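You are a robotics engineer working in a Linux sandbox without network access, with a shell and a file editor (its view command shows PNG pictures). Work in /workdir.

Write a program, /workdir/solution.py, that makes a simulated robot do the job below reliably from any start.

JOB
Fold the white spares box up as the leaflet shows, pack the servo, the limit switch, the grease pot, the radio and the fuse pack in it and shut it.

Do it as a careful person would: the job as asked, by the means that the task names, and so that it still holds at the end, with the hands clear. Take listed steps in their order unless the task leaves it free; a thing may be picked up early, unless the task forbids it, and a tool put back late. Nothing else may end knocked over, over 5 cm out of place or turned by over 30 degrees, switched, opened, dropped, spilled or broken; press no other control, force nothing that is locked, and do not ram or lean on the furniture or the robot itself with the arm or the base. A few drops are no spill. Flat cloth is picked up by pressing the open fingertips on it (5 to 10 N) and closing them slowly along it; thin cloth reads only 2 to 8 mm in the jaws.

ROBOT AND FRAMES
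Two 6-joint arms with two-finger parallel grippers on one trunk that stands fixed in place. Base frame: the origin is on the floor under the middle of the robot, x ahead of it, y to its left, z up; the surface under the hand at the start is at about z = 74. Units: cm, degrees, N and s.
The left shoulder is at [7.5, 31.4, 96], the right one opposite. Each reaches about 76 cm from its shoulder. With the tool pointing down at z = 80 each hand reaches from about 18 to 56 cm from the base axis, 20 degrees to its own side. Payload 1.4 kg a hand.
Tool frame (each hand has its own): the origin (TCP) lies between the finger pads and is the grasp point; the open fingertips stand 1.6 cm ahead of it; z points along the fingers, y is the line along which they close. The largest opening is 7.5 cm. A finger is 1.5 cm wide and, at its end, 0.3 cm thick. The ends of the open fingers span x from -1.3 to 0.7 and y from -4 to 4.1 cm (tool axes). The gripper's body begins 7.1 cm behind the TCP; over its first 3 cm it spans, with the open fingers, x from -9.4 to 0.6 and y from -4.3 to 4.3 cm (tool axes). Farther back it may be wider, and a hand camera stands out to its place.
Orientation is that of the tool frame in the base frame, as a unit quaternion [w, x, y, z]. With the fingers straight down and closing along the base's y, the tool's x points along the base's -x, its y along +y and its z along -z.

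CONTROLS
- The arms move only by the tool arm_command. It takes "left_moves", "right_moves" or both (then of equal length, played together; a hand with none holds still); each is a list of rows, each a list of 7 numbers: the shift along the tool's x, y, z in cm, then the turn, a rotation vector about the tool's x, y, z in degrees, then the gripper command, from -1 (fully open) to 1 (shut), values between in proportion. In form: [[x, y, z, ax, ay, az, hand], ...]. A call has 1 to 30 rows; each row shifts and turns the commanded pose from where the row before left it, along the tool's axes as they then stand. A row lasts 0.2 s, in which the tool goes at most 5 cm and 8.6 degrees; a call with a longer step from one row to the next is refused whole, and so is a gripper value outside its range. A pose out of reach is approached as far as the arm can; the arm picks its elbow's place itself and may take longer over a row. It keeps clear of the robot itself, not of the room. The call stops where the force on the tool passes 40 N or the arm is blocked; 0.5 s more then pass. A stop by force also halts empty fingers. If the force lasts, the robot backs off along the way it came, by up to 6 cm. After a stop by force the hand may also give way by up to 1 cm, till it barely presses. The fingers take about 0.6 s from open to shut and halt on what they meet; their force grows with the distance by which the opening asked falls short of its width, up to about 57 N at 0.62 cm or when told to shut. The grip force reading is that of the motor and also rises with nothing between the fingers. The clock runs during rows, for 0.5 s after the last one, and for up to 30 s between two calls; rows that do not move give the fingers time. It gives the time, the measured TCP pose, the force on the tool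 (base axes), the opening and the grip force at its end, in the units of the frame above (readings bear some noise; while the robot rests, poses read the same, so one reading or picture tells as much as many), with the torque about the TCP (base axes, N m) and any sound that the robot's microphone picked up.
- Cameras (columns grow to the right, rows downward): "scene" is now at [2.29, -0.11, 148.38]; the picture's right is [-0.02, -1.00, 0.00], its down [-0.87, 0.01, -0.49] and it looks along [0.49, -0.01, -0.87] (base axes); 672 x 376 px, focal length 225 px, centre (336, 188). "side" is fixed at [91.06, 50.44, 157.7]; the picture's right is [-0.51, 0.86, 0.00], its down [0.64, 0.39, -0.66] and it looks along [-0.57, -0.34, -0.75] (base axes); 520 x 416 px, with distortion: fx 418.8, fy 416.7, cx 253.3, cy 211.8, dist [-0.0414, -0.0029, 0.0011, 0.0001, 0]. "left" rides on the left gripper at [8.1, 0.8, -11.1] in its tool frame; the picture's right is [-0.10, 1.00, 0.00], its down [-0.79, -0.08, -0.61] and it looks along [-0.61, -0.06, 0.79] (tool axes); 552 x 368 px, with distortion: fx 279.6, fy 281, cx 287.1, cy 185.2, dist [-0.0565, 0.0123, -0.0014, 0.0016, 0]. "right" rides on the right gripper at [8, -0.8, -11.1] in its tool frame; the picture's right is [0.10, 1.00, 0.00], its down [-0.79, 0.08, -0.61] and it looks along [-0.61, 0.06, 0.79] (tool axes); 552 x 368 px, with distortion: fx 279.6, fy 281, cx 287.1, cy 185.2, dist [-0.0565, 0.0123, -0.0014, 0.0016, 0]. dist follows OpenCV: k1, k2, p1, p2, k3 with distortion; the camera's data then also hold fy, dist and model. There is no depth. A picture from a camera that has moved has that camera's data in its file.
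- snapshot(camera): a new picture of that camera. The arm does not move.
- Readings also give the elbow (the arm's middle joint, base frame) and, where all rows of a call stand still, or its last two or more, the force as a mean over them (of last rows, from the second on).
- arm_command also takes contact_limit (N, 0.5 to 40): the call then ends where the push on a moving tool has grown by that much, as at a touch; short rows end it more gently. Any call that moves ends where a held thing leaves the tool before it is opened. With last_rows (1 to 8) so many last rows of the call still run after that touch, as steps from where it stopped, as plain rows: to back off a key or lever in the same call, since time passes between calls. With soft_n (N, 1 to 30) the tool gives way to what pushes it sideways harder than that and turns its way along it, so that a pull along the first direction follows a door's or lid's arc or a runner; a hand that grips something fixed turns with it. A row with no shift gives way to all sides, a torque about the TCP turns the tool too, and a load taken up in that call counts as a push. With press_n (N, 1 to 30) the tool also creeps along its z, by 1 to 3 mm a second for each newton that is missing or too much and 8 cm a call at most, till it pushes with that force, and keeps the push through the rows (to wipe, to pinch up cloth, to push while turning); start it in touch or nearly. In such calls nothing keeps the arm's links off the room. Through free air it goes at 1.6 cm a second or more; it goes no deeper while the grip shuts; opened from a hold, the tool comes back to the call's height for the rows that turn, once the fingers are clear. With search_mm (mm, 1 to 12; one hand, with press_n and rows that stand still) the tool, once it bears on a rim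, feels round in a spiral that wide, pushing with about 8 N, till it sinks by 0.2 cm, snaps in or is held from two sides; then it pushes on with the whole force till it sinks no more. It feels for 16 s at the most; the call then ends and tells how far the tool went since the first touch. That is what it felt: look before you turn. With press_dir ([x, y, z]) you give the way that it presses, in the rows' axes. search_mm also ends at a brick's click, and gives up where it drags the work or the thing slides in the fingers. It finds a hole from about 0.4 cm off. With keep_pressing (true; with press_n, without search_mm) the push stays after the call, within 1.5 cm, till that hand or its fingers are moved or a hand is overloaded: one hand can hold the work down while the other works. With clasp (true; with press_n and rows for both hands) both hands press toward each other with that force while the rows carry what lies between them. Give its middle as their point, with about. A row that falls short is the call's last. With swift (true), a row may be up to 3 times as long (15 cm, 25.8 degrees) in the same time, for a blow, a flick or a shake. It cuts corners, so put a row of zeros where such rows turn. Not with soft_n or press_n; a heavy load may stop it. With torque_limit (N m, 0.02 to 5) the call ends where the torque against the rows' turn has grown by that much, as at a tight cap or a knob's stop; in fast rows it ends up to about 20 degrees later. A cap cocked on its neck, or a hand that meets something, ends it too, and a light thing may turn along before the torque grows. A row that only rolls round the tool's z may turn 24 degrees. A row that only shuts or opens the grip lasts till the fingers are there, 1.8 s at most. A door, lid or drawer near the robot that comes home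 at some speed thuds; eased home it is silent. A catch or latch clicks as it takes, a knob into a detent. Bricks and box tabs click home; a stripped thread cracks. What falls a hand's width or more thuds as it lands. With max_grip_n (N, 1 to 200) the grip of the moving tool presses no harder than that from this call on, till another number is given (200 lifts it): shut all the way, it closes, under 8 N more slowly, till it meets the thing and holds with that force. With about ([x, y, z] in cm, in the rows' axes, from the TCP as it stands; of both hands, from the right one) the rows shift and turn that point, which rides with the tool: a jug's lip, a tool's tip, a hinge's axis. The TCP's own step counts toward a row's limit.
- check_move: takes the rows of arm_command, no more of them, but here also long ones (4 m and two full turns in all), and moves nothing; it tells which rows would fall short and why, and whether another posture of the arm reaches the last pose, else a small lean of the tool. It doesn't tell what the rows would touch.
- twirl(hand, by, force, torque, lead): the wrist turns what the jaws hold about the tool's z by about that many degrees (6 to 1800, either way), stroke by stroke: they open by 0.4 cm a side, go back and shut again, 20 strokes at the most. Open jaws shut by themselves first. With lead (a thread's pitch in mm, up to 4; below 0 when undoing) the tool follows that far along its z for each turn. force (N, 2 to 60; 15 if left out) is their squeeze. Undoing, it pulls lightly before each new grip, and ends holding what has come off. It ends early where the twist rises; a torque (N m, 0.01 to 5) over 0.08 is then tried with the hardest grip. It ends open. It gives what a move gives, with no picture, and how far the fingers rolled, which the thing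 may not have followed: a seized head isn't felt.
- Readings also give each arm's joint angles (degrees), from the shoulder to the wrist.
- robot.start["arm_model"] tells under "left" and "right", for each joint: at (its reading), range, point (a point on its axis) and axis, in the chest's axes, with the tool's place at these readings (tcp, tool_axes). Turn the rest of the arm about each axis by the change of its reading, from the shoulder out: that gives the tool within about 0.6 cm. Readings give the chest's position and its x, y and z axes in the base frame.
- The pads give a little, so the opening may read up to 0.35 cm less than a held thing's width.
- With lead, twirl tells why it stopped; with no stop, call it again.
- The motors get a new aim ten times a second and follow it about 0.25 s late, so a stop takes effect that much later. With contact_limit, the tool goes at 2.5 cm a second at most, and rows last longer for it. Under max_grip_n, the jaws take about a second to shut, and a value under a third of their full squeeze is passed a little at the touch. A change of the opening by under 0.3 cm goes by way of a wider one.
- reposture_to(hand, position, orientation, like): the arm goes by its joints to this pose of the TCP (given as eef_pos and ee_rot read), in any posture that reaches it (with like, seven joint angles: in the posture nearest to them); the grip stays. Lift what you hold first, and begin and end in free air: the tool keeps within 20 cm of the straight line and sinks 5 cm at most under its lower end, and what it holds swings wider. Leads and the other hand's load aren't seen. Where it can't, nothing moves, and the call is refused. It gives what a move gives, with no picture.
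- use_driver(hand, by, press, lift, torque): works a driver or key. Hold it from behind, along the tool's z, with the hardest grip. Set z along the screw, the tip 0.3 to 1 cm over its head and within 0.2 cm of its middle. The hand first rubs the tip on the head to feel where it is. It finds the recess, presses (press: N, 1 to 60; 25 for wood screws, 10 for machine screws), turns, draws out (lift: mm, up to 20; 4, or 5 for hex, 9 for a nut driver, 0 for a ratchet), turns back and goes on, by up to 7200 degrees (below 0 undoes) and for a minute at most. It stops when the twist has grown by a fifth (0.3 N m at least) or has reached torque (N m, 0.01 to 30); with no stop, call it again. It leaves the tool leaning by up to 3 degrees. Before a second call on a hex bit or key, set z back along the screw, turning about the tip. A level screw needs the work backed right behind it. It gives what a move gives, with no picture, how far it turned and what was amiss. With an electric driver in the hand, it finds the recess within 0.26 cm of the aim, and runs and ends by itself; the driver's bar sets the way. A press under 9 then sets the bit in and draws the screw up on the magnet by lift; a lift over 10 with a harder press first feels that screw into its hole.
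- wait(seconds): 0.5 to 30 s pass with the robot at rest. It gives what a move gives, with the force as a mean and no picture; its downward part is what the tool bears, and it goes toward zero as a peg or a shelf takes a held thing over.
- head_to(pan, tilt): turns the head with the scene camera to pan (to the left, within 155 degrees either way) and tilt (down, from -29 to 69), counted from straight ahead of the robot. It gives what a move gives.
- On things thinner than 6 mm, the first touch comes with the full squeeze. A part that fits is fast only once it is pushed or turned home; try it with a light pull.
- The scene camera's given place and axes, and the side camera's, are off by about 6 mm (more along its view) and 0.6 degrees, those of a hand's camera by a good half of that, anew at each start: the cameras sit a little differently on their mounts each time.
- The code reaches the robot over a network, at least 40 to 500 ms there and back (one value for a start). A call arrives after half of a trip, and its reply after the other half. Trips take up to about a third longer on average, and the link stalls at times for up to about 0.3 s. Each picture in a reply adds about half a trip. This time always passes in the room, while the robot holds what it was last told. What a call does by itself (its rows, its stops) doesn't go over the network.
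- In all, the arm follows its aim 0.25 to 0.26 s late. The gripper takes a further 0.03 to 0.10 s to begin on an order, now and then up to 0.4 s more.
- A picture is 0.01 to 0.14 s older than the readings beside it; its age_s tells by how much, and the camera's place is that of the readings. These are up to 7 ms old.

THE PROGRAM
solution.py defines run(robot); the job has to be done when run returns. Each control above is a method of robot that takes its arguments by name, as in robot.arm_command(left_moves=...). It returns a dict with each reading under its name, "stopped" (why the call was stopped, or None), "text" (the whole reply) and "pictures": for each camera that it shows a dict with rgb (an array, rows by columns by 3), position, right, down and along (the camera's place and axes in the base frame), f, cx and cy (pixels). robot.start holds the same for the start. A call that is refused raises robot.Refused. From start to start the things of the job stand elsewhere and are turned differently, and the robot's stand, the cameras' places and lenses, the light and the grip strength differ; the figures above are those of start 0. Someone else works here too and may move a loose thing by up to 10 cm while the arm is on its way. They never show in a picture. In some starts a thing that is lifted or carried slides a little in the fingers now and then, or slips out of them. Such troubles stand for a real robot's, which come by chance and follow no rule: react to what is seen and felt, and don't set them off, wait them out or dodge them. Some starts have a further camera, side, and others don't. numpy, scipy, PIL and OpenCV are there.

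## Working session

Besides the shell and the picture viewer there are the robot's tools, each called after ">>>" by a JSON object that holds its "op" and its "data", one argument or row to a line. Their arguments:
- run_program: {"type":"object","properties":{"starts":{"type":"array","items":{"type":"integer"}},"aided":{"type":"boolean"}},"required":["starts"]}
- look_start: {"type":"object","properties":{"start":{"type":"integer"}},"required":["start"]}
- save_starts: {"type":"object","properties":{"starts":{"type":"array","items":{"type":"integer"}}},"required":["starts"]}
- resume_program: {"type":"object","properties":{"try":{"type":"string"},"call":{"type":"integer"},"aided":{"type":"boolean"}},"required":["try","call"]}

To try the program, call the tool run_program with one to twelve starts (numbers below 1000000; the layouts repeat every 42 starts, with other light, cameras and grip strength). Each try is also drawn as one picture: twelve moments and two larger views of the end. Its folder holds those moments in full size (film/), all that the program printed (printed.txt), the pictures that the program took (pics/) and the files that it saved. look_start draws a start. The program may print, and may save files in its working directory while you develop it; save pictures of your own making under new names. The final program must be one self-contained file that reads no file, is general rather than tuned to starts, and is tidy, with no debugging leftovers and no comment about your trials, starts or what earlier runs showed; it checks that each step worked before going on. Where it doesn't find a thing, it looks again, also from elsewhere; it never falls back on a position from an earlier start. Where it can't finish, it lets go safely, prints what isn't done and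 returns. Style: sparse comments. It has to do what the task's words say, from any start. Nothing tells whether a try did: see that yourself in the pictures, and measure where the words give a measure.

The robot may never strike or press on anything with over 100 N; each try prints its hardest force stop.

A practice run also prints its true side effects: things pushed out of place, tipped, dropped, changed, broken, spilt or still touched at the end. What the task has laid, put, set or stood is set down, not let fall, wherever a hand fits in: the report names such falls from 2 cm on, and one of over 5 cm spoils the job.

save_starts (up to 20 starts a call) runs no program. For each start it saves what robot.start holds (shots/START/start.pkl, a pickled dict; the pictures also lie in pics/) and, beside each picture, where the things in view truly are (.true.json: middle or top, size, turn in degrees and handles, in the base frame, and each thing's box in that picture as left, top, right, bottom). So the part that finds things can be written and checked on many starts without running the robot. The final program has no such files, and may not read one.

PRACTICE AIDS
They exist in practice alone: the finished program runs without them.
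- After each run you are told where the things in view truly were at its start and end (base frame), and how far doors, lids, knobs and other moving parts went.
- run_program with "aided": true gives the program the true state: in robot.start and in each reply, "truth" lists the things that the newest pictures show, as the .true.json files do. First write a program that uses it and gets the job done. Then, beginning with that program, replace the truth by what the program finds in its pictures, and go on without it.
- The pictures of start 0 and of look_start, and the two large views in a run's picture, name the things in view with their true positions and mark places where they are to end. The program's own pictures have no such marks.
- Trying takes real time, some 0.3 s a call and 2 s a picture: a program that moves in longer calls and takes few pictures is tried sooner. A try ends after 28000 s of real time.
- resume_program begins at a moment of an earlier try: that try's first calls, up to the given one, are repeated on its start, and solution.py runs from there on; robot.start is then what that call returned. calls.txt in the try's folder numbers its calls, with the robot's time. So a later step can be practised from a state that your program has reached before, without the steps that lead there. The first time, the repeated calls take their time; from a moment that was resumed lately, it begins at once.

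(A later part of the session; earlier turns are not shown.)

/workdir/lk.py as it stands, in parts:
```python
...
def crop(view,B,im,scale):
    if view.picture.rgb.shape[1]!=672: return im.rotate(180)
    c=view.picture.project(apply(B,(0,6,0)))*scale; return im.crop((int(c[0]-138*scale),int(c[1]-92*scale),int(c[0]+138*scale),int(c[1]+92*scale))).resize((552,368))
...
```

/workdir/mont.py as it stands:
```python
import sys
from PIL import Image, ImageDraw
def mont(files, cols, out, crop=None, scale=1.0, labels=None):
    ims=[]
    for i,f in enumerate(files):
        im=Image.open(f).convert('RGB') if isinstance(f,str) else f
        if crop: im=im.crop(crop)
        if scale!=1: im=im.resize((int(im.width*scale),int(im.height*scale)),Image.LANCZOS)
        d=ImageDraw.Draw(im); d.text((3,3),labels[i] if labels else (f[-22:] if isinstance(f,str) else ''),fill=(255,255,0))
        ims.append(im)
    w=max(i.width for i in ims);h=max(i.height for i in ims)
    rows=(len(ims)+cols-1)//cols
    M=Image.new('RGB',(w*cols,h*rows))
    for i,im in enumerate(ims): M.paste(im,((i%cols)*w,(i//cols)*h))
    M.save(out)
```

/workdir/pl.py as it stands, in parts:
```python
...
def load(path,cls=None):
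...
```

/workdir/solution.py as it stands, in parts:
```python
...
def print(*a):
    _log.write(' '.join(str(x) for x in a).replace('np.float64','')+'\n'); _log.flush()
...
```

```bash
cd /workdir; ./lg; cut -c1-150 $(ls -d runs/* | tail -1)/trace.txt | sed 's/<module>//; s/<_run_code//'; ./show -q '[2:]'
```

```text
/workdir/runs/068_start13
[1006 33r] look right  B=(34.7,1.9,-10.9) true(35.6,1.8,-12) back=3/4 flap=103/103? wing+=101/99 wing-=94/96? share 0.71
48 ['wing+']
[1025 125r] look  back,lid B=(34.7,1.9,-10.5) true(35.6,1.8,-11) back=11/11 lid=-2/-2? flap=104/103 wing+=100/99? wing-=94/96? share 0.77
True
[1055 231r] look  back,lid B=(34.5,1.4,-10.7) true(35.4,1.4,-11) back=41/11? lid=0/3? flap=104/103 wing+=101/99? wing-=94/96? share 0.79
checkpoint raised call 1056
resists 180
997 travel<hover           3,-1?,103?,99,96?,82,92 |l p-22.6,39.5,22.39 e0.1,0.6,-0.6 w7.46 g0 F1,3,1 |r p8.4,-6.1,6.09 e-0.1,-0.1,0.3 w3.02 g0 F0,0,3
998 approach<slide_box     3,-1?,103?,99,96?,82,92 |r p8.3,-6.2,3.17 e-0.2,-0.2,0.4 w3.02 g0 F-0,-1,2 
999 settle<approach        3,-1?,103?,99,96?,82,92 |r p8.4,-6.0,2.70 e-0.1,-0.0,-0.1 w3.02 g0 F-6,-8,1 
1000 slide_box<choose       3,-1?,103?,99,96?,82,92 |r p8.5,-6.0,2.73 e0.0,-0.0,-0.1 w0.23 g53 F-1,-2,2 
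1001 slide_box<choose       3,-1?,103?,99,96?,82,92 |r p7.7,-8.3,2.72 e-0.2,0.2,-0.1 w0.22 g53 F4,9,5 
1002 slide_box<choose       3,-1?,103?,99,96?,82,92 |r p7.8,-8.5,2.71 e-0.4,0.2,-0.1 w0.22 g53 F3,8,5 
1003 let_go<slide_box       4,-1?,103?,99,96?,82,92 |r p8.9,-6.1,2.62 e0.0,0.1,-0.2 w2.52 g0 F-2,-2,1 
1004 let_go<slide_box       4,-1?,103?,99,96?,82,92 |r p9.0,-5.9,6.59 e0.1,0.3,-0.7 w2.52 g0 F1,2,-3 
1007 travel<hover           4,-1?,103?,99?,96?,82,92 |r p0.0,-9.1,6.80 e0.0,-0.3,0.2 w3.02 g0 F1,2,2 
1008 approach<steady        4,-1?,103?,99?,96?,82,92 |l p-18.1,44.0,22.41 e0.1,0.5,-0.6 w7.46 g0 F1,2,-0 |r p0.0,-9.1,3.92 e0.0,-0.3,0.3 w3.02 g0 F-0,
1009 settle<approach        4,-1?,103?,99?,96?,82,92 |r p-0.0,-8.9,3.52 e-0.0,-0.1,-0.1 w3.02 g0 F-1,-2,3 
1010 steady<        4,-1?,103?,99?,96?,82,92 |r p-0.1,-8.8,3.42 e-0.1,0.1,-0.2 w0.88 g31 F-3,-4,0 
1011 travel<hover           4?,-1,103,99,96?,82,92? |l p7.6,21.1,8.34 e-0.2,0.2,-0.1 w2.97 g0 F-5,-2,2 |r p-0.1,-8.7,3.43 e-0.1,0.1,-0.2 w0.88 g31 F-2
1012 travel<hover           4?,-1,103,99,96?,82,92? |l p7.6,21.1,5.85 e-0.2,0.2,0.0 w2.97 g0 F0,-1,3 
1013 approach<hoist         4?,-1,103,99,96?,82,92? |l p7.6,21.0,2.77 e-0.2,0.1,-0.1 w2.97 g0 F-1,-0,3 
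1014 settle<approach        4?,-1,103,99,96?,82,92? |l p7.7,20.9,2.69 e-0.1,0.0,-0.1 w2.97 g0 F-6,-2,2 
1015 settle<approach        4?,-1,103,99,96?,82,92? |l p8.0,20.9,2.85 e0.2,0.0,0.0 w2.97 g0 F-6,-1,2 
1016 settle<approach        4?,-1,103,99,96?,82,92? |l p8.0,21.0,2.86 e0.2,0.1,0.0 w2.97 g0 F-5,-2,1 
1017 hoist<         4?,-1,103,101,96?,82,92? |l p7.8,21.0,2.74 e-0.0,0.1,-0.1 w0.20 g53 F3,1,1 
1018 hoist<         4?,4,103,101,96?,85,92? |l p8.1,15.5,10.44 e0.3,-0.0,0.1 w0.20 g53 F-6,3,-1 |r p0.1,-8.8,3.40 e0.1,-0.0,-0.2 w0.88 g31 F-0
1019 hoist<         4?,5,103,101,96?,85,92? |l p8.0,15.5,10.47 e0.2,0.0,0.1 w0.20 g53 F-2,2,-1 
1020 hoist<         4?,-2,103,100,96?,85,92? |l p7.6,19.9,6.05 e-0.2,0.2,0.2 w0.20 g53 F-2,0,1 |r p0.0,-8.8,3.40 e0.0,0.0,-0.2 w0.88 g31 F1,0,
1021 hoist<         4?,-2,103,99,96?,85,92? |l p7.9,19.8,6.06 e0.1,0.1,0.2 w2.51 g0 F1,-0,3 
1022 hoist<         4?,-2,103,99,96?,85,92? |l p7.7,21.2,9.35 e0.5,0.1,-0.2 w2.51 g0 F1,-1,-3 
1023 travel<park            11,-2?,103,99?,96?,85,92 |l p-17.8,44.0,22.53 e0.4,0.5,-0.5 w7.48 g0 F4,4,3 |r p-0.0,-8.8,3.39 e-0.0,0.0,-0.2 w0.88 g30 F-
1024 travel<park            11,-2?,103,99?,96?,85,92 |l p-17.9,43.9,22.54 e0.4,0.4,-0.5 w7.48 g0 F4,5,2 
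1027 travel<push            11?,-2,103,99,96,85?,92? |l p-0.3,33.7,6.55 e-0.3,-0.0,-0.0 w0.00 g39 F-5,-4,2 |r p-0.1,-8.8,3.38 e-0.0,0.1,-0.2 w0.88 g31
1028 push<          11?,-2,103,99,96,85?,92? |l p-0.2,33.7,0.57 e-0.2,-0.0,0.0 w0.00 g39 F-4,-2,2 
1029 settle<push            11?,-2,103,99,96,85?,92? |l p0.2,33.9,0.36 e0.2,0.1,-0.2 w0.00 g39 F-6,-5,2 
1030 push<          11?,-2,103,99,96,85?,92? |l p-0.2,30.5,0.22 e-0.2,0.2,-0.3 w0.00 g39 F6,5,-3 
1031 push<          11?,-2,103,99,96,85?,92? |l p0.3,30.2,1.98 e0.3,0.3,-0.7 w0.00 g39 F7,5,-4 
1032 push<          11?,-0,103,99,96,85?,92? |l p0.3,29.8,4.02 e0.3,0.5,-0.7 w0.00 g39 F6,4,-2 
1033 push<          11?,1,103,99,96,85?,92? |l p0.3,29.1,5.86 e0.3,0.7,-0.8 w0.00 g39 F7,7,-2 |r p-0.1,-8.8,3.36 e-0.1,-0.0,-0.2 w0.88 g30 F-0
1034 push<          11?,3,103,99,96,85?,92? |l p0.4,28.0,7.62 e0.4,0.7,-0.8 w0.00 g39 F7,7,-1 |r p-0.1,-9.0,3.37 e-0.1,-0.2,-0.2 w0.88 g31 F1,
1035 push<          11?,5,103,99,96,85?,92? |l p0.3,26.6,9.47 e0.3,0.5,-0.6 w0.00 g39 F8,6,-1 
1036 push<          11?,7,103,99,96,85?,92? |l p0.3,25.3,11.01 e0.3,0.7,-0.7 w0.00 g39 F5,4,-2 
1037 push<          11?,8,103,99,96,85?,92? |l p0.3,23.6,12.55 e0.3,0.7,-0.6 w0.00 g39 F7,5,-0 
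1038 push<          11?,12,103,99,96,85?,92? |l p0.2,22.0,13.95 e0.2,0.7,-0.4 w0.00 g39 F7,5,1 |r p-0.1,-9.1,3.36 e-0.1,-0.3,-0.2 w0.88 g31 F-
1039 push<          11?,14,103,99,96,85?,92? |l p-0.0,20.4,15.17 e-0.0,0.7,-0.1 w0.00 g39 F6,7,4 |r p-0.1,-9.2,3.38 e-0.1,-0.3,-0.2 w0.88 g30 
1040 push<          11?,15,103,99,96,85?,92? |l p-0.1,18.6,15.82 e-0.1,0.6,-0.3 w0.00 g39 F7,3,-1 |r p-0.2,-9.2,3.38 e-0.1,-0.4,-0.2 w0.88 g31
1041 push<          11?,15,103,99,96,85?,92? |l p-0.0,17.0,16.44 e-0.0,0.7,-0.3 w0.00 g39 F8,4,0 
1042 push<          11?,15,103,99,96,85?,92? |l p-0.1,15.0,16.89 e-0.1,0.6,-0.3 w0.00 g39 F7,3,0 
1043 push<          11?,14,103,99,96,85?,92? |l p-0.1,13.3,17.12 e-0.1,0.7,-0.3 w0.00 g39 F7,3,-0 
1044 push<          11?,14,103,99,96,85?,92? |l p0.0,11.6,17.19 e0.0,0.6,-0.3 w0.00 g39 F7,2,0 
1045 push<          11?,14,103,99,96,85?,92? |l p0.0,9.7,17.25 e0.0,0.4,-0.1 w0.00 g38 F7,2,0 
1046 push<          11?,14,103,99,96,85?,92? |l p-0.1,8.0,17.14 e-0.1,0.3,0.1 w0.00 g39 F6,2,0 
1047 push<          11?,13,103,99,96,85?,92? |l p-0.2,6.8,16.73 e-0.2,0.3,0.1 w0.00 g39 F-2,1,-1 
1048      11?,12,103,99,96,85?,92? |l p-0.1,6.8,16.70 e-0.1,0.3,0.1 w0.00 g39 F0,0,-1 
1050      11?,3,103,99,96,85?,92? |l p0.4,24.6,11.69 e0.4,-0.0,0.0 w0.00 g39 F-7,-4,1 |r p-0.1,-9.1,3.36 e-0.1,-0.3,-0.2 w0.88 g30 F
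1051      11?,3,103,99,96,85?,92? |l p0.6,28.7,11.52 e0.6,0.1,-0.2 w0.00 g39 F-7,-4,0 |r p-0.1,-9.1,3.35 e-0.1,-0.3,-0.2 w0.88 g31 F
1052 unhand<        11?,3,103,99,96,85?,92? |l p0.4,28.7,11.58 e0.4,0.1,-0.1 w0.00 g39 F-4,-2,-0 |r p-0.1,-8.9,3.42 e-0.0,-0.1,-0.2 w2.96 g0 F
1053 unhand<        11?,3,103,99,96,85?,92? |r p0.2,-8.6,6.05 e0.3,0.2,-0.5 w2.96 g0 F0,-0,-3 
1054 travel<park            11?,3?,103,99?,96?,85?,92? |l p-17.9,43.8,22.56 e0.1,0.2,-0.4 w7.45 g0 F2,4,1 |r p-0.3,-51.0,23.09 e0.2,-0.2,0.1 w7.48 g0 
1057 travel<hover           40,3?,103?,99?,96?,87,92 |r p-0.1,-11.9,7.89 e-0.1,-0.3,0.1 w0.01 g41 F-0,-0,3 
1058      40,3?,103?,99?,96?,87,92 |r p-0.2,-11.8,3.85 e-0.2,-0.3,0.1 w0.01 g41 F-0,-0,2 
1059 settle<        40,3?,103?,99?,96?,87,92 |r p0.1,-11.6,3.70 e0.1,-0.0,-0.1 w0.01 g40 F-3,-3,2 
1060      40,3?,103?,99?,96?,87,92 |r p-0.1,-9.5,3.92 e-0.1,0.0,0.1 w0.01 g41 F-4,-2,3 
1061 settle<        40,3?,103?,99?,96?,87,92 |r p-0.1,-9.5,3.80 e-0.1,0.0,-0.0 w0.01 g40 F-3,-3,3 
1062 travel<push            40?,3,103,99,96,87?,92? |l p-0.1,30.3,17.68 e-0.1,0.2,0.0 w0.00 g41 F-0,-0,2 |r p0.1,-9.4,3.82 e0.1,0.1,0.0 w0.01 g40 F-3,
1063 push<          40?,3,103,99,96,87?,92? |l p-0.1,30.2,11.71 e-0.1,0.2,0.1 w0.00 g41 F-1,-0,3 
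1064 push<          40?,3,103,99,96,87?,92? |l p-0.2,27.0,11.37 e-0.2,0.4,-0.3 w0.00 g41 F7,1,-1 
1065 push<          40?,3,103,99,96,87?,92? |l p0.1,25.6,12.91 e0.1,0.5,-0.4 w0.00 g40 F1,2,-4 
1066 push<          40?,3,103,99,96,87?,92? |l p0.1,24.0,14.36 e0.1,0.6,-0.4 w0.00 g40 F0,2,-3 
1067 push<          40?,5,103,99,96,87?,92? |l p0.1,22.1,15.46 e0.1,0.5,-0.3 w0.00 g41 F1,0,-3 
1068 push<          40?,5,103,99,96,87?,92? |l p0.0,20.2,16.28 e0.0,0.6,-0.4 w0.00 g41 F1,2,-1 
1069 push<          40?,7,103,99,96,87?,92? |l p0.1,18.2,17.17 e0.1,0.7,-0.1 w0.00 g41 F0,3,1 
1070 push<          40?,8,103,99,96,87?,92? |l p0.1,15.8,17.82 e0.1,0.5,0.1 w0.00 g41 F-6,1,-2 
1071 push<          40?,8,103,99,96,87?,92? |l p-0.1,13.8,18.01 e-0.1,0.4,0.0 w0.00 g40 F-6,1,-1 
1072 push<          40?,8,103,99,96,87?,92? |l p-0.2,12.0,18.09 e-0.2,0.6,0.1 w0.00 g41 F-8,2,-2 
1073 push<          40?,9,103,99,96,87?,92? |l p-0.3,10.1,17.98 e-0.3,0.5,0.2 w0.00 g41 F-9,3,-1 
1074 push<          40?,9,103,99,96,87?,92? |l p-0.4,8.2,17.66 e-0.4,0.5,0.2 w0.00 g41 F-8,2,-2 
1075 push<          40?,10,103,99,96,87?,92? |l p-0.4,7.0,17.21 e-0.4,0.5,0.3 w0.00 g42 F-7,3,0 
1076 push<          40?,15,103,99,96,87?,92? |l p-0.5,6.0,16.63 e-0.5,0.6,0.3 w0.00 g40 F-8,4,-1 
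1078 push<          40?,21,103,99,96,87?,92? |l p-0.5,5.0,15.85 e-0.5,0.6,0.3 w0.00 g41 F-6,4,0 |r p0.2,-9.5,3.70 e0.2,0.1,-0.1 w0.01 g41 F-2,
1079 push<          40?,27,103,99,96,87?,92? |l p-0.4,4.0,15.21 e-0.4,0.6,0.3 w0.00 g41 F-6,5,-1 
1080 push<          40?,33,103,99,96,87?,92? |l p-0.5,2.8,14.75 e-0.5,0.6,0.3 w0.00 g41 F-7,5,-0 
1082 push<          40?,39,103,99,96,87?,92? |l p-0.2,1.7,14.24 e-0.2,0.5,0.3 w0.00 g40 F-8,5,-2 
1083 push<          40?,45,103,99,96,87?,92? |l p-0.3,0.6,13.50 e-0.3,0.5,0.2 w0.00 g41 F-9,5,-1 
1084 push<          40?,51,103,99,96,87?,92? |l p-0.3,-0.5,12.83 e-0.3,0.5,0.4 w0.00 g42 F-7,6,0 
1086 push<          40?,57,103,99,96,87?,92? |l p-0.3,-1.5,11.87 e-0.3,0.5,0.4 w0.00 g41 F-9,6,-1 
1087 push<          40?,63,103,99,96,87?,92? |l p-0.4,-2.3,10.93 e-0.4,0.5,0.5 w0.00 g40 F-8,7,1 
1089      40?,63,103,99,96,87?,92? |l p-0.3,-2.4,10.94 e-0.3,0.4,0.5 w0.00 g41 F-6,5,0 |r p0.8,-16.4,9.53 e0.8,0.2,-0.3 w0.01 g41 F0
1090 push<          40?,68,103,99,96,87?,92? |l p-0.4,-3.1,9.85 e-0.4,0.5,0.5 w0.00 g42 F-8,7,2 |r p0.4,-16.5,9.57 e0.4,0.1,-0.2 w0.01 g41 F-0
1091 push<          40?,73,104,99,96,87?,92? |l p-0.3,-3.7,8.75 e-0.3,0.5,0.7 w0.00 g40 F-7,8,4 
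1093 push<          40?,75,112,99,96,87?,92? |l p-0.4,-3.9,8.13 e-0.4,0.9,1.4 w0.00 g41 F-2,6,15 |r p0.4,-16.5,9.58 e0.4,0.1,-0.2 w0.01 g41 F1
1094 push<          40?,75,113,99,96,87?,92? |l p-0.7,-3.7,7.46 e-0.7,1.4,2.2 w0.00 g41 F5,4,30 
/workdir/runs/068_start13
```

View /workdir/v/a.png

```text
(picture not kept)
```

```bash
cd /workdir; cat runs/068_start13/log.txt | cut -c1-260; sed -n '/^10[3-9][0-9]/p' runs/068_start13/trace.txt | grep '|r' | sed 's/|l[^|]*//' | cut -c1-140; python3 - <<'EOF'
import sys,glob
sys.path.insert(0,'/workdir')
from mont import *
f=sorted(glob.glob('/workdir/runs/068_start13/pics/*side.png'))[-7:]
mont([Image.open(x).crop((110,110,270,270)).resize((480,480),Image.LANCZOS) for x in f],4,'/workdir/v/a.png',labels=[x[-14:] for x in f])
EOF
ls runs/068_start13/film
```

```text
[1006 33r] look right  B=(34.7,1.9,-10.9) true(35.6,1.8,-12) front=89/90 roll=178/179 back=3/4 flap=103/103? side+=93/92 front ear+=90/90? back ear+=81/82 wing+=101/99 side-=86/88 front ear-=90/90? back ear-=93/92 wing-=94/96? share 0.71
48 ['wing+']
[1025 125r] look  back,lid B=(34.7,1.9,-10.5) true(35.6,1.8,-11) front=89/90 roll=178/180 back=11/11 lid=-2/-2? flap=104/103 side+=92/89 front ear+=90/90? back ear+=81/85 wing+=100/99? side-=86/88 front ear-=90/90? back ear-=93/92 wing-=94/96? share 0.77
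True
[1055 231r] look  back,lid B=(34.5,1.4,-10.7) true(35.4,1.4,-11) front=89/90? roll=178/179? back=41/11? lid=0/3? flap=104/103 side+=92/89? front ear+=90/90? back ear+=81/85? wing+=101/99? side-=86/88? front ear-=90/90? back ear-=93/92? wing-=94/96? share 0.79
checkpoint raised call 1056
resists 180
1033 push<<module>          11?,1,103,99,96,85?,92? |r p-0.1,-8.8,3.36 e-0.1,-0.0,-0.2 w0.88 g30 F-0,-1,1 
1034 push<<module>          11?,3,103,99,96,85?,92? |r p-0.1,-9.0,3.37 e-0.1,-0.2,-0.2 w0.88 g31 F1,-1,0 
1038 push<<module>          11?,12,103,99,96,85?,92? |r p-0.1,-9.1,3.36 e-0.1,-0.3,-0.2 w0.88 g31 F-1,-1,-1 
1039 push<<module>          11?,14,103,99,96,85?,92? |r p-0.1,-9.2,3.38 e-0.1,-0.3,-0.2 w0.88 g30 F0,-2,0 
1040 push<<module>          11?,15,103,99,96,85?,92? |r p-0.2,-9.2,3.38 e-0.1,-0.4,-0.2 w0.88 g31 F0,-0,-0 
1050 <module><_run_code     11?,3,103,99,96,85?,92? |r p-0.1,-9.1,3.36 e-0.1,-0.3,-0.2 w0.88 g30 F-0,-1,-0 
1051 <module><_run_code     11?,3,103,99,96,85?,92? |r p-0.1,-9.1,3.35 e-0.1,-0.3,-0.2 w0.88 g31 F-1,-2,-0 
1052 unhand<<module>        11?,3,103,99,96,85?,92? |r p-0.1,-8.9,3.42 e-0.0,-0.1,-0.2 w2.96 g0 F-1,-1,0 
1053 unhand<<module>        11?,3,103,99,96,85?,92? |r p0.2,-8.6,6.05 e0.3,0.2,-0.5 w2.96 g0 F0,-0,-3 
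1054 travel<park            11?,3?,103,99?,96?,85?,92? |r p-0.3,-51.0,23.09 e0.2,-0.2,0.1 w7.48 g0 F4,-2,2 
1057 travel<hover           40,3?,103?,99?,96?,87,92 |r p-0.1,-11.9,7.89 e-0.1,-0.3,0.1 w0.01 g41 F-0,-0,3 
1058 <module><_run_code     40,3?,103?,99?,96?,87,92 |r p-0.2,-11.8,3.85 e-0.2,-0.3,0.1 w0.01 g41 F-0,-0,2 
1059 settle<<module>        40,3?,103?,99?,96?,87,92 |r p0.1,-11.6,3.70 e0.1,-0.0,-0.1 w0.01 g40 F-3,-3,2 
1060 <module><_run_code     40,3?,103?,99?,96?,87,92 |r p-0.1,-9.5,3.92 e-0.1,0.0,0.1 w0.01 g41 F-4,-2,3 
1061 settle<<module>        40,3?,103?,99?,96?,87,92 |r p-0.1,-9.5,3.80 e-0.1,0.0,-0.0 w0.01 g40 F-3,-3,3 
1062 travel<push            40?,3,103,99,96,87?,92? |r p0.1,-9.4,3.82 e0.1,0.1,0.0 w0.01 g40 F-3,-3,2 
1078 push<<module>          40?,21,103,99,96,87?,92? |r p0.2,-9.5,3.70 e0.2,0.1,-0.1 w0.01 g41 F-2,-2,2 
1089 <module><_run_code     40?,63,103,99,96,87?,92? |r p0.8,-16.4,9.53 e0.8,0.2,-0.3 w0.01 g41 F0,1,-4 
1090 push<<module>          40?,68,103,99,96,87?,92? |r p0.4,-16.5,9.57 e0.4,0.1,-0.2 w0.01 g41 F-0,0,-4 
1093 push<<module>          40?,75,112,99,96,87?,92? |r p0.4,-16.5,9.58 e0.4,0.1,-0.2 w0.01 g41 F1,1,-2 
00_1638s.png
01_1638s.png
02_1658s.png
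03_1658s.png
04_1658s.png
05_1705s.png
06_1705s.png
07_1755s.png
08_1755s.png
09_1755s.png
10_1802s.png
11_1802s.png
```

View /workdir/v/a.png

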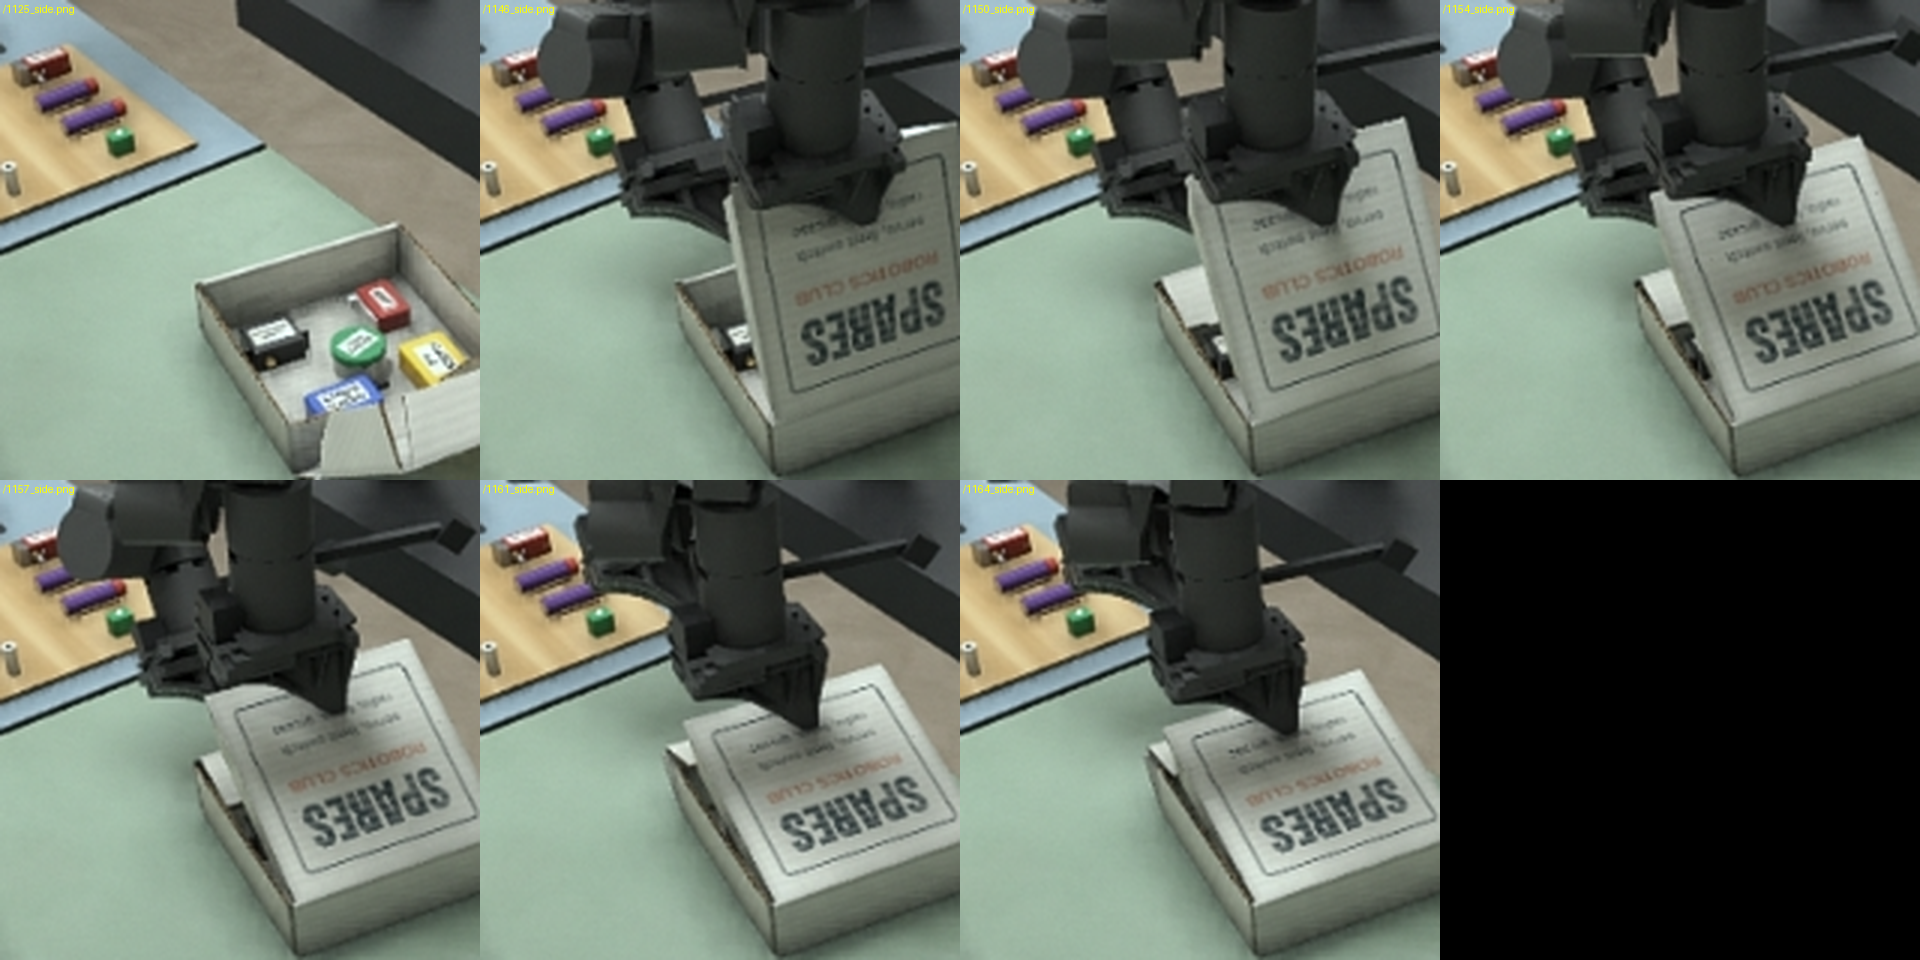

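View /workdir/runs/068_start13/film.png

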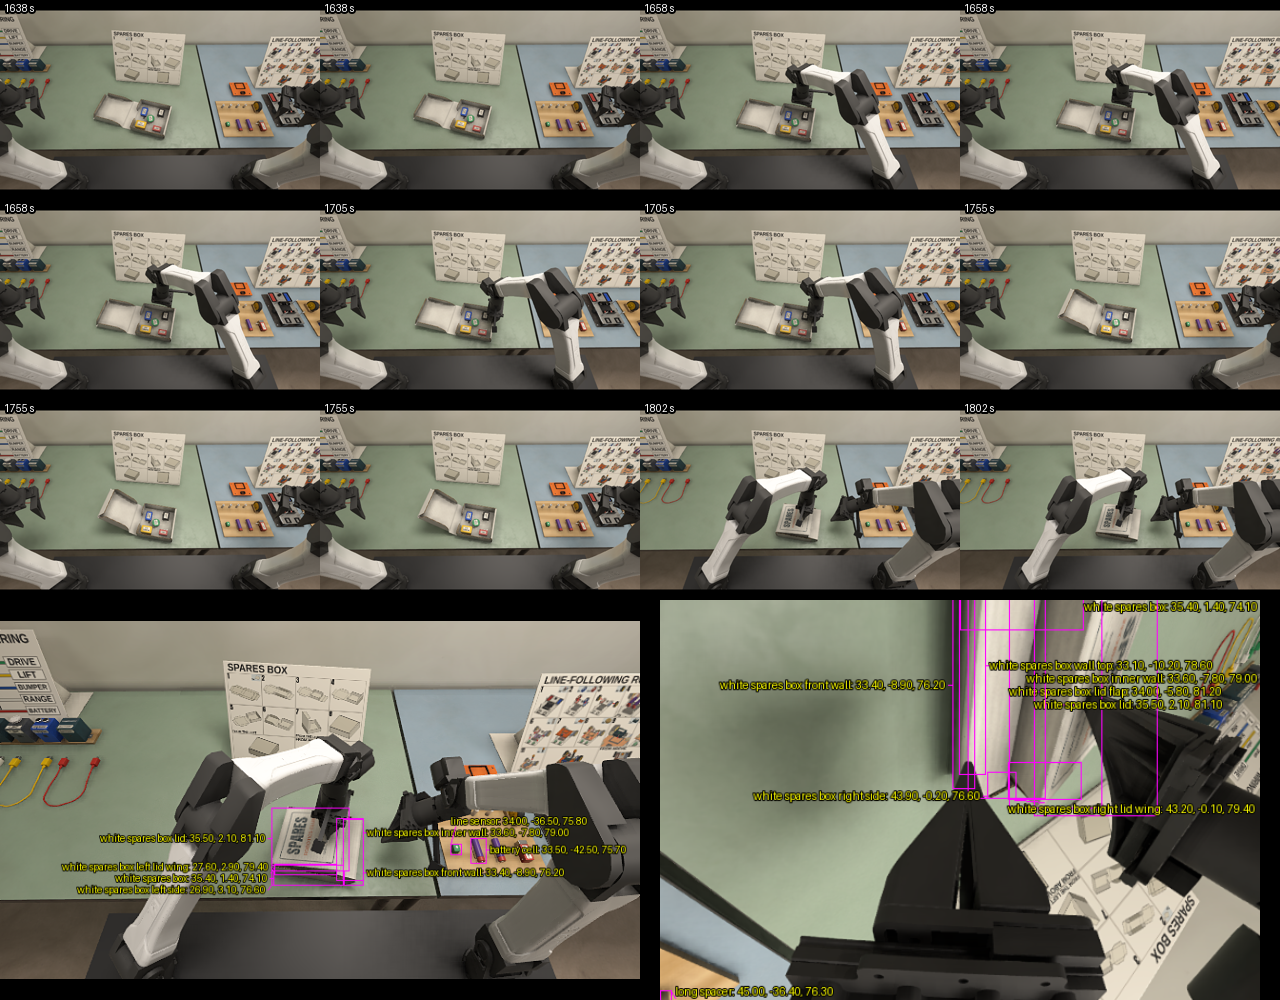

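```bash
cd /workdir; grep -l click runs/*/trace.txt runs/*/log.txt 2>/dev/null | tr '\n' ' '; echo; grep -n "watch" runs/053_start13/solution.py | tail -3; cut -c1-170 runs/053_start13/trace.txt | tail -50; python3 - <<'EOF'
import pickle,glob,os
for f in sorted(glob.glob('/workdir/runs/05[3-9]*13/look_*.pkl')+glob.glob('/workdir/runs/06*13/look_*.pkl')):
    d=pickle.load(open(f,'rb'))
    if 'top' in d['fresh'] or 'inner' in d['fresh']: print(f[14:17],f[-8:-4],d['T'].get('front'),d['T']['top'],d['T']['inner'],end=' | ')
EOF
```

```text
runs/050_start13/log.txt runs/053_start13/log.txt 
1466:def tv(j,*names): return ','.join(f"{j.robot.T.get(n,-99):.0f}"+('' if n in j.robot.fresh else '?') for n in names or j.watch)
1529:    j.watch=('front','top','inner','front ear-','side-')
1536:        j.watch=(n,'lid','back'); j.raise_flap(n,160,84)
053 _528 89.6 77.7 101.2 | 054 _530 89.6 77.9 101.0 | 057 _530 89.6 77.9 101.0 | 059 _753 89.7 76.0 104.3 | 059 _764 89.8 75.5 104.7 | 060 _753 89.7 76.7 103.6 | 060 _764 89.7 76.4 103.9 | 060 _782 89.8 75.5 104.8 | 060 _796 89.7 74.3 104.6 | 061 _795 89.7 74.3 104.6 | 063 _809 89.7 74.3 104.6 | 063 _819 89.7 74.3 104.6 | 063 _841 89.7 74.2 104.6 | 063 _854 89.7 74.2 104.6 | 063 _864 89.7 74.2 104.6 | 063 _871 89.7 74.2 104.6 | 063 _878 89.7 74.2 104.6 | 063 _887 89.7 74.2 104.6 | 064 _808 89.7 74.3 104.6 | 064 _818 89.7 74.3 104.6 | 064 _828 89.7 74.3 104.6 | 064 _838 89.7 74.3 104.6 | 064 _848 89.7 74.3 104.6 | 064 _858 89.7 74.3 104.6 | 064 _871 89.7 74.3 104.6 | 064 _882 89.7 74.3 104.6 | 064 _893 89.7 74.3 104.6 | 064 _903 89.7 74.3 104.6 | 065 _943 89.7 74.2 104.7 | 068 1006 89.7 74.1 104.7 | 068 1025 89.9 72.8 107.4 | cut: runs/053_start13/trace.txt: No such file or directory
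```

```bash
cd /workdir; for r in 050 052 053; do echo == $r; cut -c1-260 runs/${r}_start13/log.txt | tail -32; done; sed -n 1515,1540p runs/053_start13/solution.py
```

```text
== 050
125 91,24,88,93,82/3/3.35/6 [-0.02  3.74 -3.32  4.34] [ 6.81 -1.93  5.8 ] None
140 90,22,97,91,82/14/2.91/17 [ 0.11  3.46 -2.74  4.02] [ 1.28  2.33 16.8 ] None
155 89,22,107,89,83/46/2.51/18 [ 0.08  3.4  -2.4   3.74] [ 6.88  1.92 17.6 ] None
170 90,31,112,90,85/38/1.92/15 [ 0.06  3.45 -1.86  3.42] [ 6.2   2.36 15.1 ] None
   !! 455 stopped in row 1 (right hand): the held thing left the tool; the commanded pose is now the measured one []
near 90,52,118,90,88/3/1.19/2 [ 0.08  3.1  -1.11  3.12] [ 1.71 -0.93  2.2 ] None
shut 91,55,122,90,88/23/0.87/2 [ 0.03  3.09 -0.84  3.09] [ 4.17 -1.14  1.5 ] None
waited 90,56,122,90,88/22/0.87/1 [ 0.03  3.09 -0.84  3.1 ] [ 2.69 -0.43  1.4 ] None
   !! 460 stopped in row 1 (right hand): the held thing left the tool; the commanded pose is now the measured one []
pitched 90,52,120,90,88/3/1.22/-0 [ 0.28  3.15 -0.94  3.14] [-0.44 -0.67 -0.4 ] None
shut 90,54,121,90,88/9/1.01/1 [ 0.23  3.14 -0.78  3.13] [-0.36  0.27  0.6 ] None
0 90,54,121,90,88/8/1.00/4 [ 0.24  3.09 -0.76  3.08] [ 6.29 -4.66  4.4 ] None
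1 90,55,121,90,88/8/0.99/8 [ 0.24  3.09 -0.75  3.08] [ 5.56 -2.11  7.5 ] None
2 90,56,121,90,88/8/0.99/12 [ 0.23  3.   -0.76  2.99] [ 4.04 -2.88 11.7 ] None
3 90,56,120,90,88/8/0.98/14 [ 0.22  2.94 -0.76  2.92] [ 2.51 -1.19 14.5 ] None
4 90,57,120,90,88/6/0.98/20 [ 0.22  2.86 -0.76  2.85] [ 2.43 -2.13 19.6 ] None
5 90,60,119,90,88/8/0.93/22 [ 0.35  2.76 -0.58  2.74] [-2.38  2.04 21.7 ] None
6 90,61,119,90,88/8/0.90/25 [ 0.36  2.68 -0.54  2.67] [-0.37  1.38 25.4 ] None
7 90,68,112,90,88/9/0.94/28 [ 0.38  2.56 -0.56  2.55] [ 2.11 -0.61 27.6 ] None
8 90,76,104,90,88/10/0.95/27 [ 0.46  2.33 -0.49  2.31] [ 0.13  0.18 27.4 ] None
   ♪ 471 ['heard: click, click'] ['stopped', 'text', 'time', "right joints allow a turn about the tool's z of", 'chest position', 'chest axes', 'head pan, tilt', 'heard', 'stops so far', 'truth', 'pictures']
9 90,80,100,90,88/10/0.95/30 [ 0.52  2.13 -0.43  2.12] [-2.08  2.98 30.  ] click, click
10 90,81,99,90,88/10/0.95/35 [ 0.55  2.08 -0.4   2.06] [ 3.5  -2.26 35.  ] None
11 90,84,97,90,88/10/0.95/34 [ 0.53  2.06 -0.42  2.04] [ 0.41 -1.25 34.3 ] None
12 90,88,93,90,88/10/0.95/33 [ 0.53  2.01 -0.42  1.99] [ 0.26  0.58 33.4 ] None
13 90,88,92,90,88/10/0.95/34 [ 0.52  2.01 -0.43  1.99] [ 1.25  0.19 33.9 ] None
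14 90,88,92,90,88/10/0.95/33 [ 0.52  2.01 -0.43  1.99] [ 0.76 -0.4  33.2 ] None
15 90,88,92,90,88/10/0.95/34 [ 0.52  2.01 -0.43  1.99] [ 0.76 -0.17 33.9 ] None
eased 90,88,92,90,88/10/0.95/12 [ 0.22  2.68 -0.73  2.68] [-4.32  4.09 11.9 ] None
open 90,87,92,90,88/0/2.52/2 [ 1.14  2.93 -1.38  2.91] [0.53 1.61 2.  ] None
up 89,87,92,90,88/0/2.53/-3 [ 0.81  8.52 -1.71  8.55] [ 0.17  1.21 -3.4 ] None
checkpoint seated call 484
== 052
== 053
   !! 506 stopped in row 2 (right hand): the held thing left the tool; the commanded pose is now the measured one []
   tuck 90,52,116,90,88/2/1.45/2 [-0.56 -4.8   2.65] 0
   tuck 90,53,120,90,88/3/1.15/0 [-0.48 -4.74  2.68] 0
   shut 90,56,121,90,88/11/0.95/0 [-0.26 -4.69  3.35]
   ♪ 512 ['heard: click, click']
   pressed 90,80,101,90,88/11/0.94/26 [-0.08 -4.92  2.31] click, click time: 846.0
left_eef_pos: [47.81, 13.77, 75.96]
left_ee_rot: [-0.008, 0.251, 0.961, -0.113]
left_wrist_force: [0.6, -0.2, 0.3]
left_mean force: [0.76, 0.0, 0.5]
left_wrist_torque: [0.02, 0.03, 0.01]
left_width: 0.0
left_gripper_force: 35.8
left_joint angles: [17.6, 62.5, 0.0, 61.0, 56.8, 77.0, -11.7
   !! off right ((2.2119365579727615), (1.9039053866737725))
[518 858s] look   B=(40.3,1.4,-26.1) true(41.1,1.3,-27) front=90/90? roll=180/179? side+=75/80? front ear+=74/90? back ear+=75/75? side-=76/88? front ear-=78/90? back ear-=64/64? share 0.59
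checkpoint front call 518
   slid [36.34  1.42] -20.085376262270866 [36.29  1.35] -20.292129678447136
[528 871s] look left  B=(36.4,1.3,-20.1) true(37.3,1.3,-21) front=89/90 roll=180/179 side+=75/80? front ear+=74/90? back ear+=75/75 side-=77/89 front ear-=78/90 back ear-=64/64 share 0.50
   pinch |1,0,-0/15/5.02/27/-1.49 8,0,-0/13/4.96/26/-1.50/-0.0 15,0,-0/12/4.92/29/-1.56/-0.0 23,0,-0/9/4.86/29/-1.62/-0.1 30,0,-0/13/4.80/28/-1.67/-0.2 10,0,-0/0/5.41/24/-1.41 |10,0,-0/9/4.94/25/-1.46 16,0,-0/8/4.90/26/-1.48/0.0 23,0,-0/8/4.82/28/-1.50/0.0 30,
[553 912s] look left wing+ B=(36.3,1.4,-20.1) true(37.2,1.3,-21) front=89/90? roll=180/179? side+=75/89 front ear+=74/90? back ear+=74/75 wing+=24/21 side-=76/89? front ear-=78/90? back ear-=64/64 share 0.48
[563 925s] look left wing+ B=(33.5,2.4,-19.3) true(34.2,2.4,-20) front=89/90? roll=180/179? side+=75/89 front ear+=74/90? back ear+=74/75 wing+=24/23 side-=78/89? front ear-=78/90? back ear-=65/64 share 0.53
[572 938s] look left wing+ B=(31.0,3.4,-18.9) true(31.9,3.3,-19) front=89/90? roll=180/179? side+=75/89 front ear+=74/90? back ear+=74/75 wing+=28/26 side-=78/89? front ear-=78/90? back ear-=66/64 share 0.59
   bent 122,0,-0/52/0.18/9
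   !! 580 None left hand out of reach, approached as far as the arm can: row 1 (row 1: the arm can't take that pose from this posture; short by 0.0 cm and 4.0 degrees)
[583 960s] look left wing+ B=(32.0,3.2,-17.5) true(33.0,3.1,-18) front=89/90? roll=180/179? side+=74/89 front ear+=74/90? back ear+=74/75 wing+=71/71 side-=78/89? front ear-=78/90? back ear-=66/64 share 0.56
   crease 57,0,-0/0/2.93/20
[607 998s] look left wing+ B=(33.3,3.2,-22.1) true(34.2,3.0,-23) front=88/90? roll=180/179? side+=74/89 front ear+=74/90? back ear+=74/75 wing+=60/57 side-=78/89? front ear-=78/90? back ear-=66/64 share 0.57
[617 1010s] look left wing+ B=(32.9,3.0,-20.1) true(33.8,2.8,-21) front=88/90? roll=180/179? side+=74/89 front ear+=75/90? back ear+=74/75 wing+=56/56 side-=78/89? front ear-=78/90? back ear-=66/64 share 0.58
[626 1022s] look left wing+ B=(32.4,2.5,-17.3) true(33.3,2.4,-18) front=89/90? roll=180/179? side+=74/89 front ear+=75/90? back ear+=74/75 wing+=55/55 side-=79/89? front ear-=78/90? back ear-=67/64 share 0.54
[635 1034s] look left wing+ B=(31.6,2.0,-14.1) true(32.5,1.9,-15) front=88/90? roll=180/179? side+=74/89 front ear+=75/90? back ear+=74/75 wing+=54/54 side-=79/89? front ear-=78/90? back ear-=67/64 share 0.57
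STOP Trouble the wing+ did not fold up
def sounds(j): return [l for l in j.robot.last['text'].split('\n') if not l.startswith(KNOWN)]
DATA=[]
_take=Rig.take
def _take2(j,reply):
    _take(j,reply)
    for a in j.arms: DATA.append((j.robot.calls,a.hand,a.aim,a.read,a.q,a.force,np.array(reply[a.hand+'_wrist_torque']),bool(reply.get('stopped'))))
    pickle.dump(DATA,open('data.pkl','wb'))
    return reply
Rig.take=_take2
@guarded
def run(robot):
    j=restore(Folder,robot,'runs/050_start13/ck_seated.pkl',484); L,R=j.arms
    for a in j.arms: a.update(j.robot.last)
    j.angles.update(front=52,roll=108); R.busy=False
    j.watch=('front','top','inner','front ear-','side-')
    ok=j.tuck_roll(j.best(tucking_ways(R)))
    j.release(L); j.angles.update(front=90,roll=180); j.park()
    if not ok: return
    j.look(); save(j,'front')
    todo=['wing+','wing-','flap']
    for n in todo:
        j.watch=(n,'lid','back'); j.raise_flap(n,160,84)
        save(j,n)
    j.park(); j.look(); snap(j,'side'); save(j,'flaps')
```

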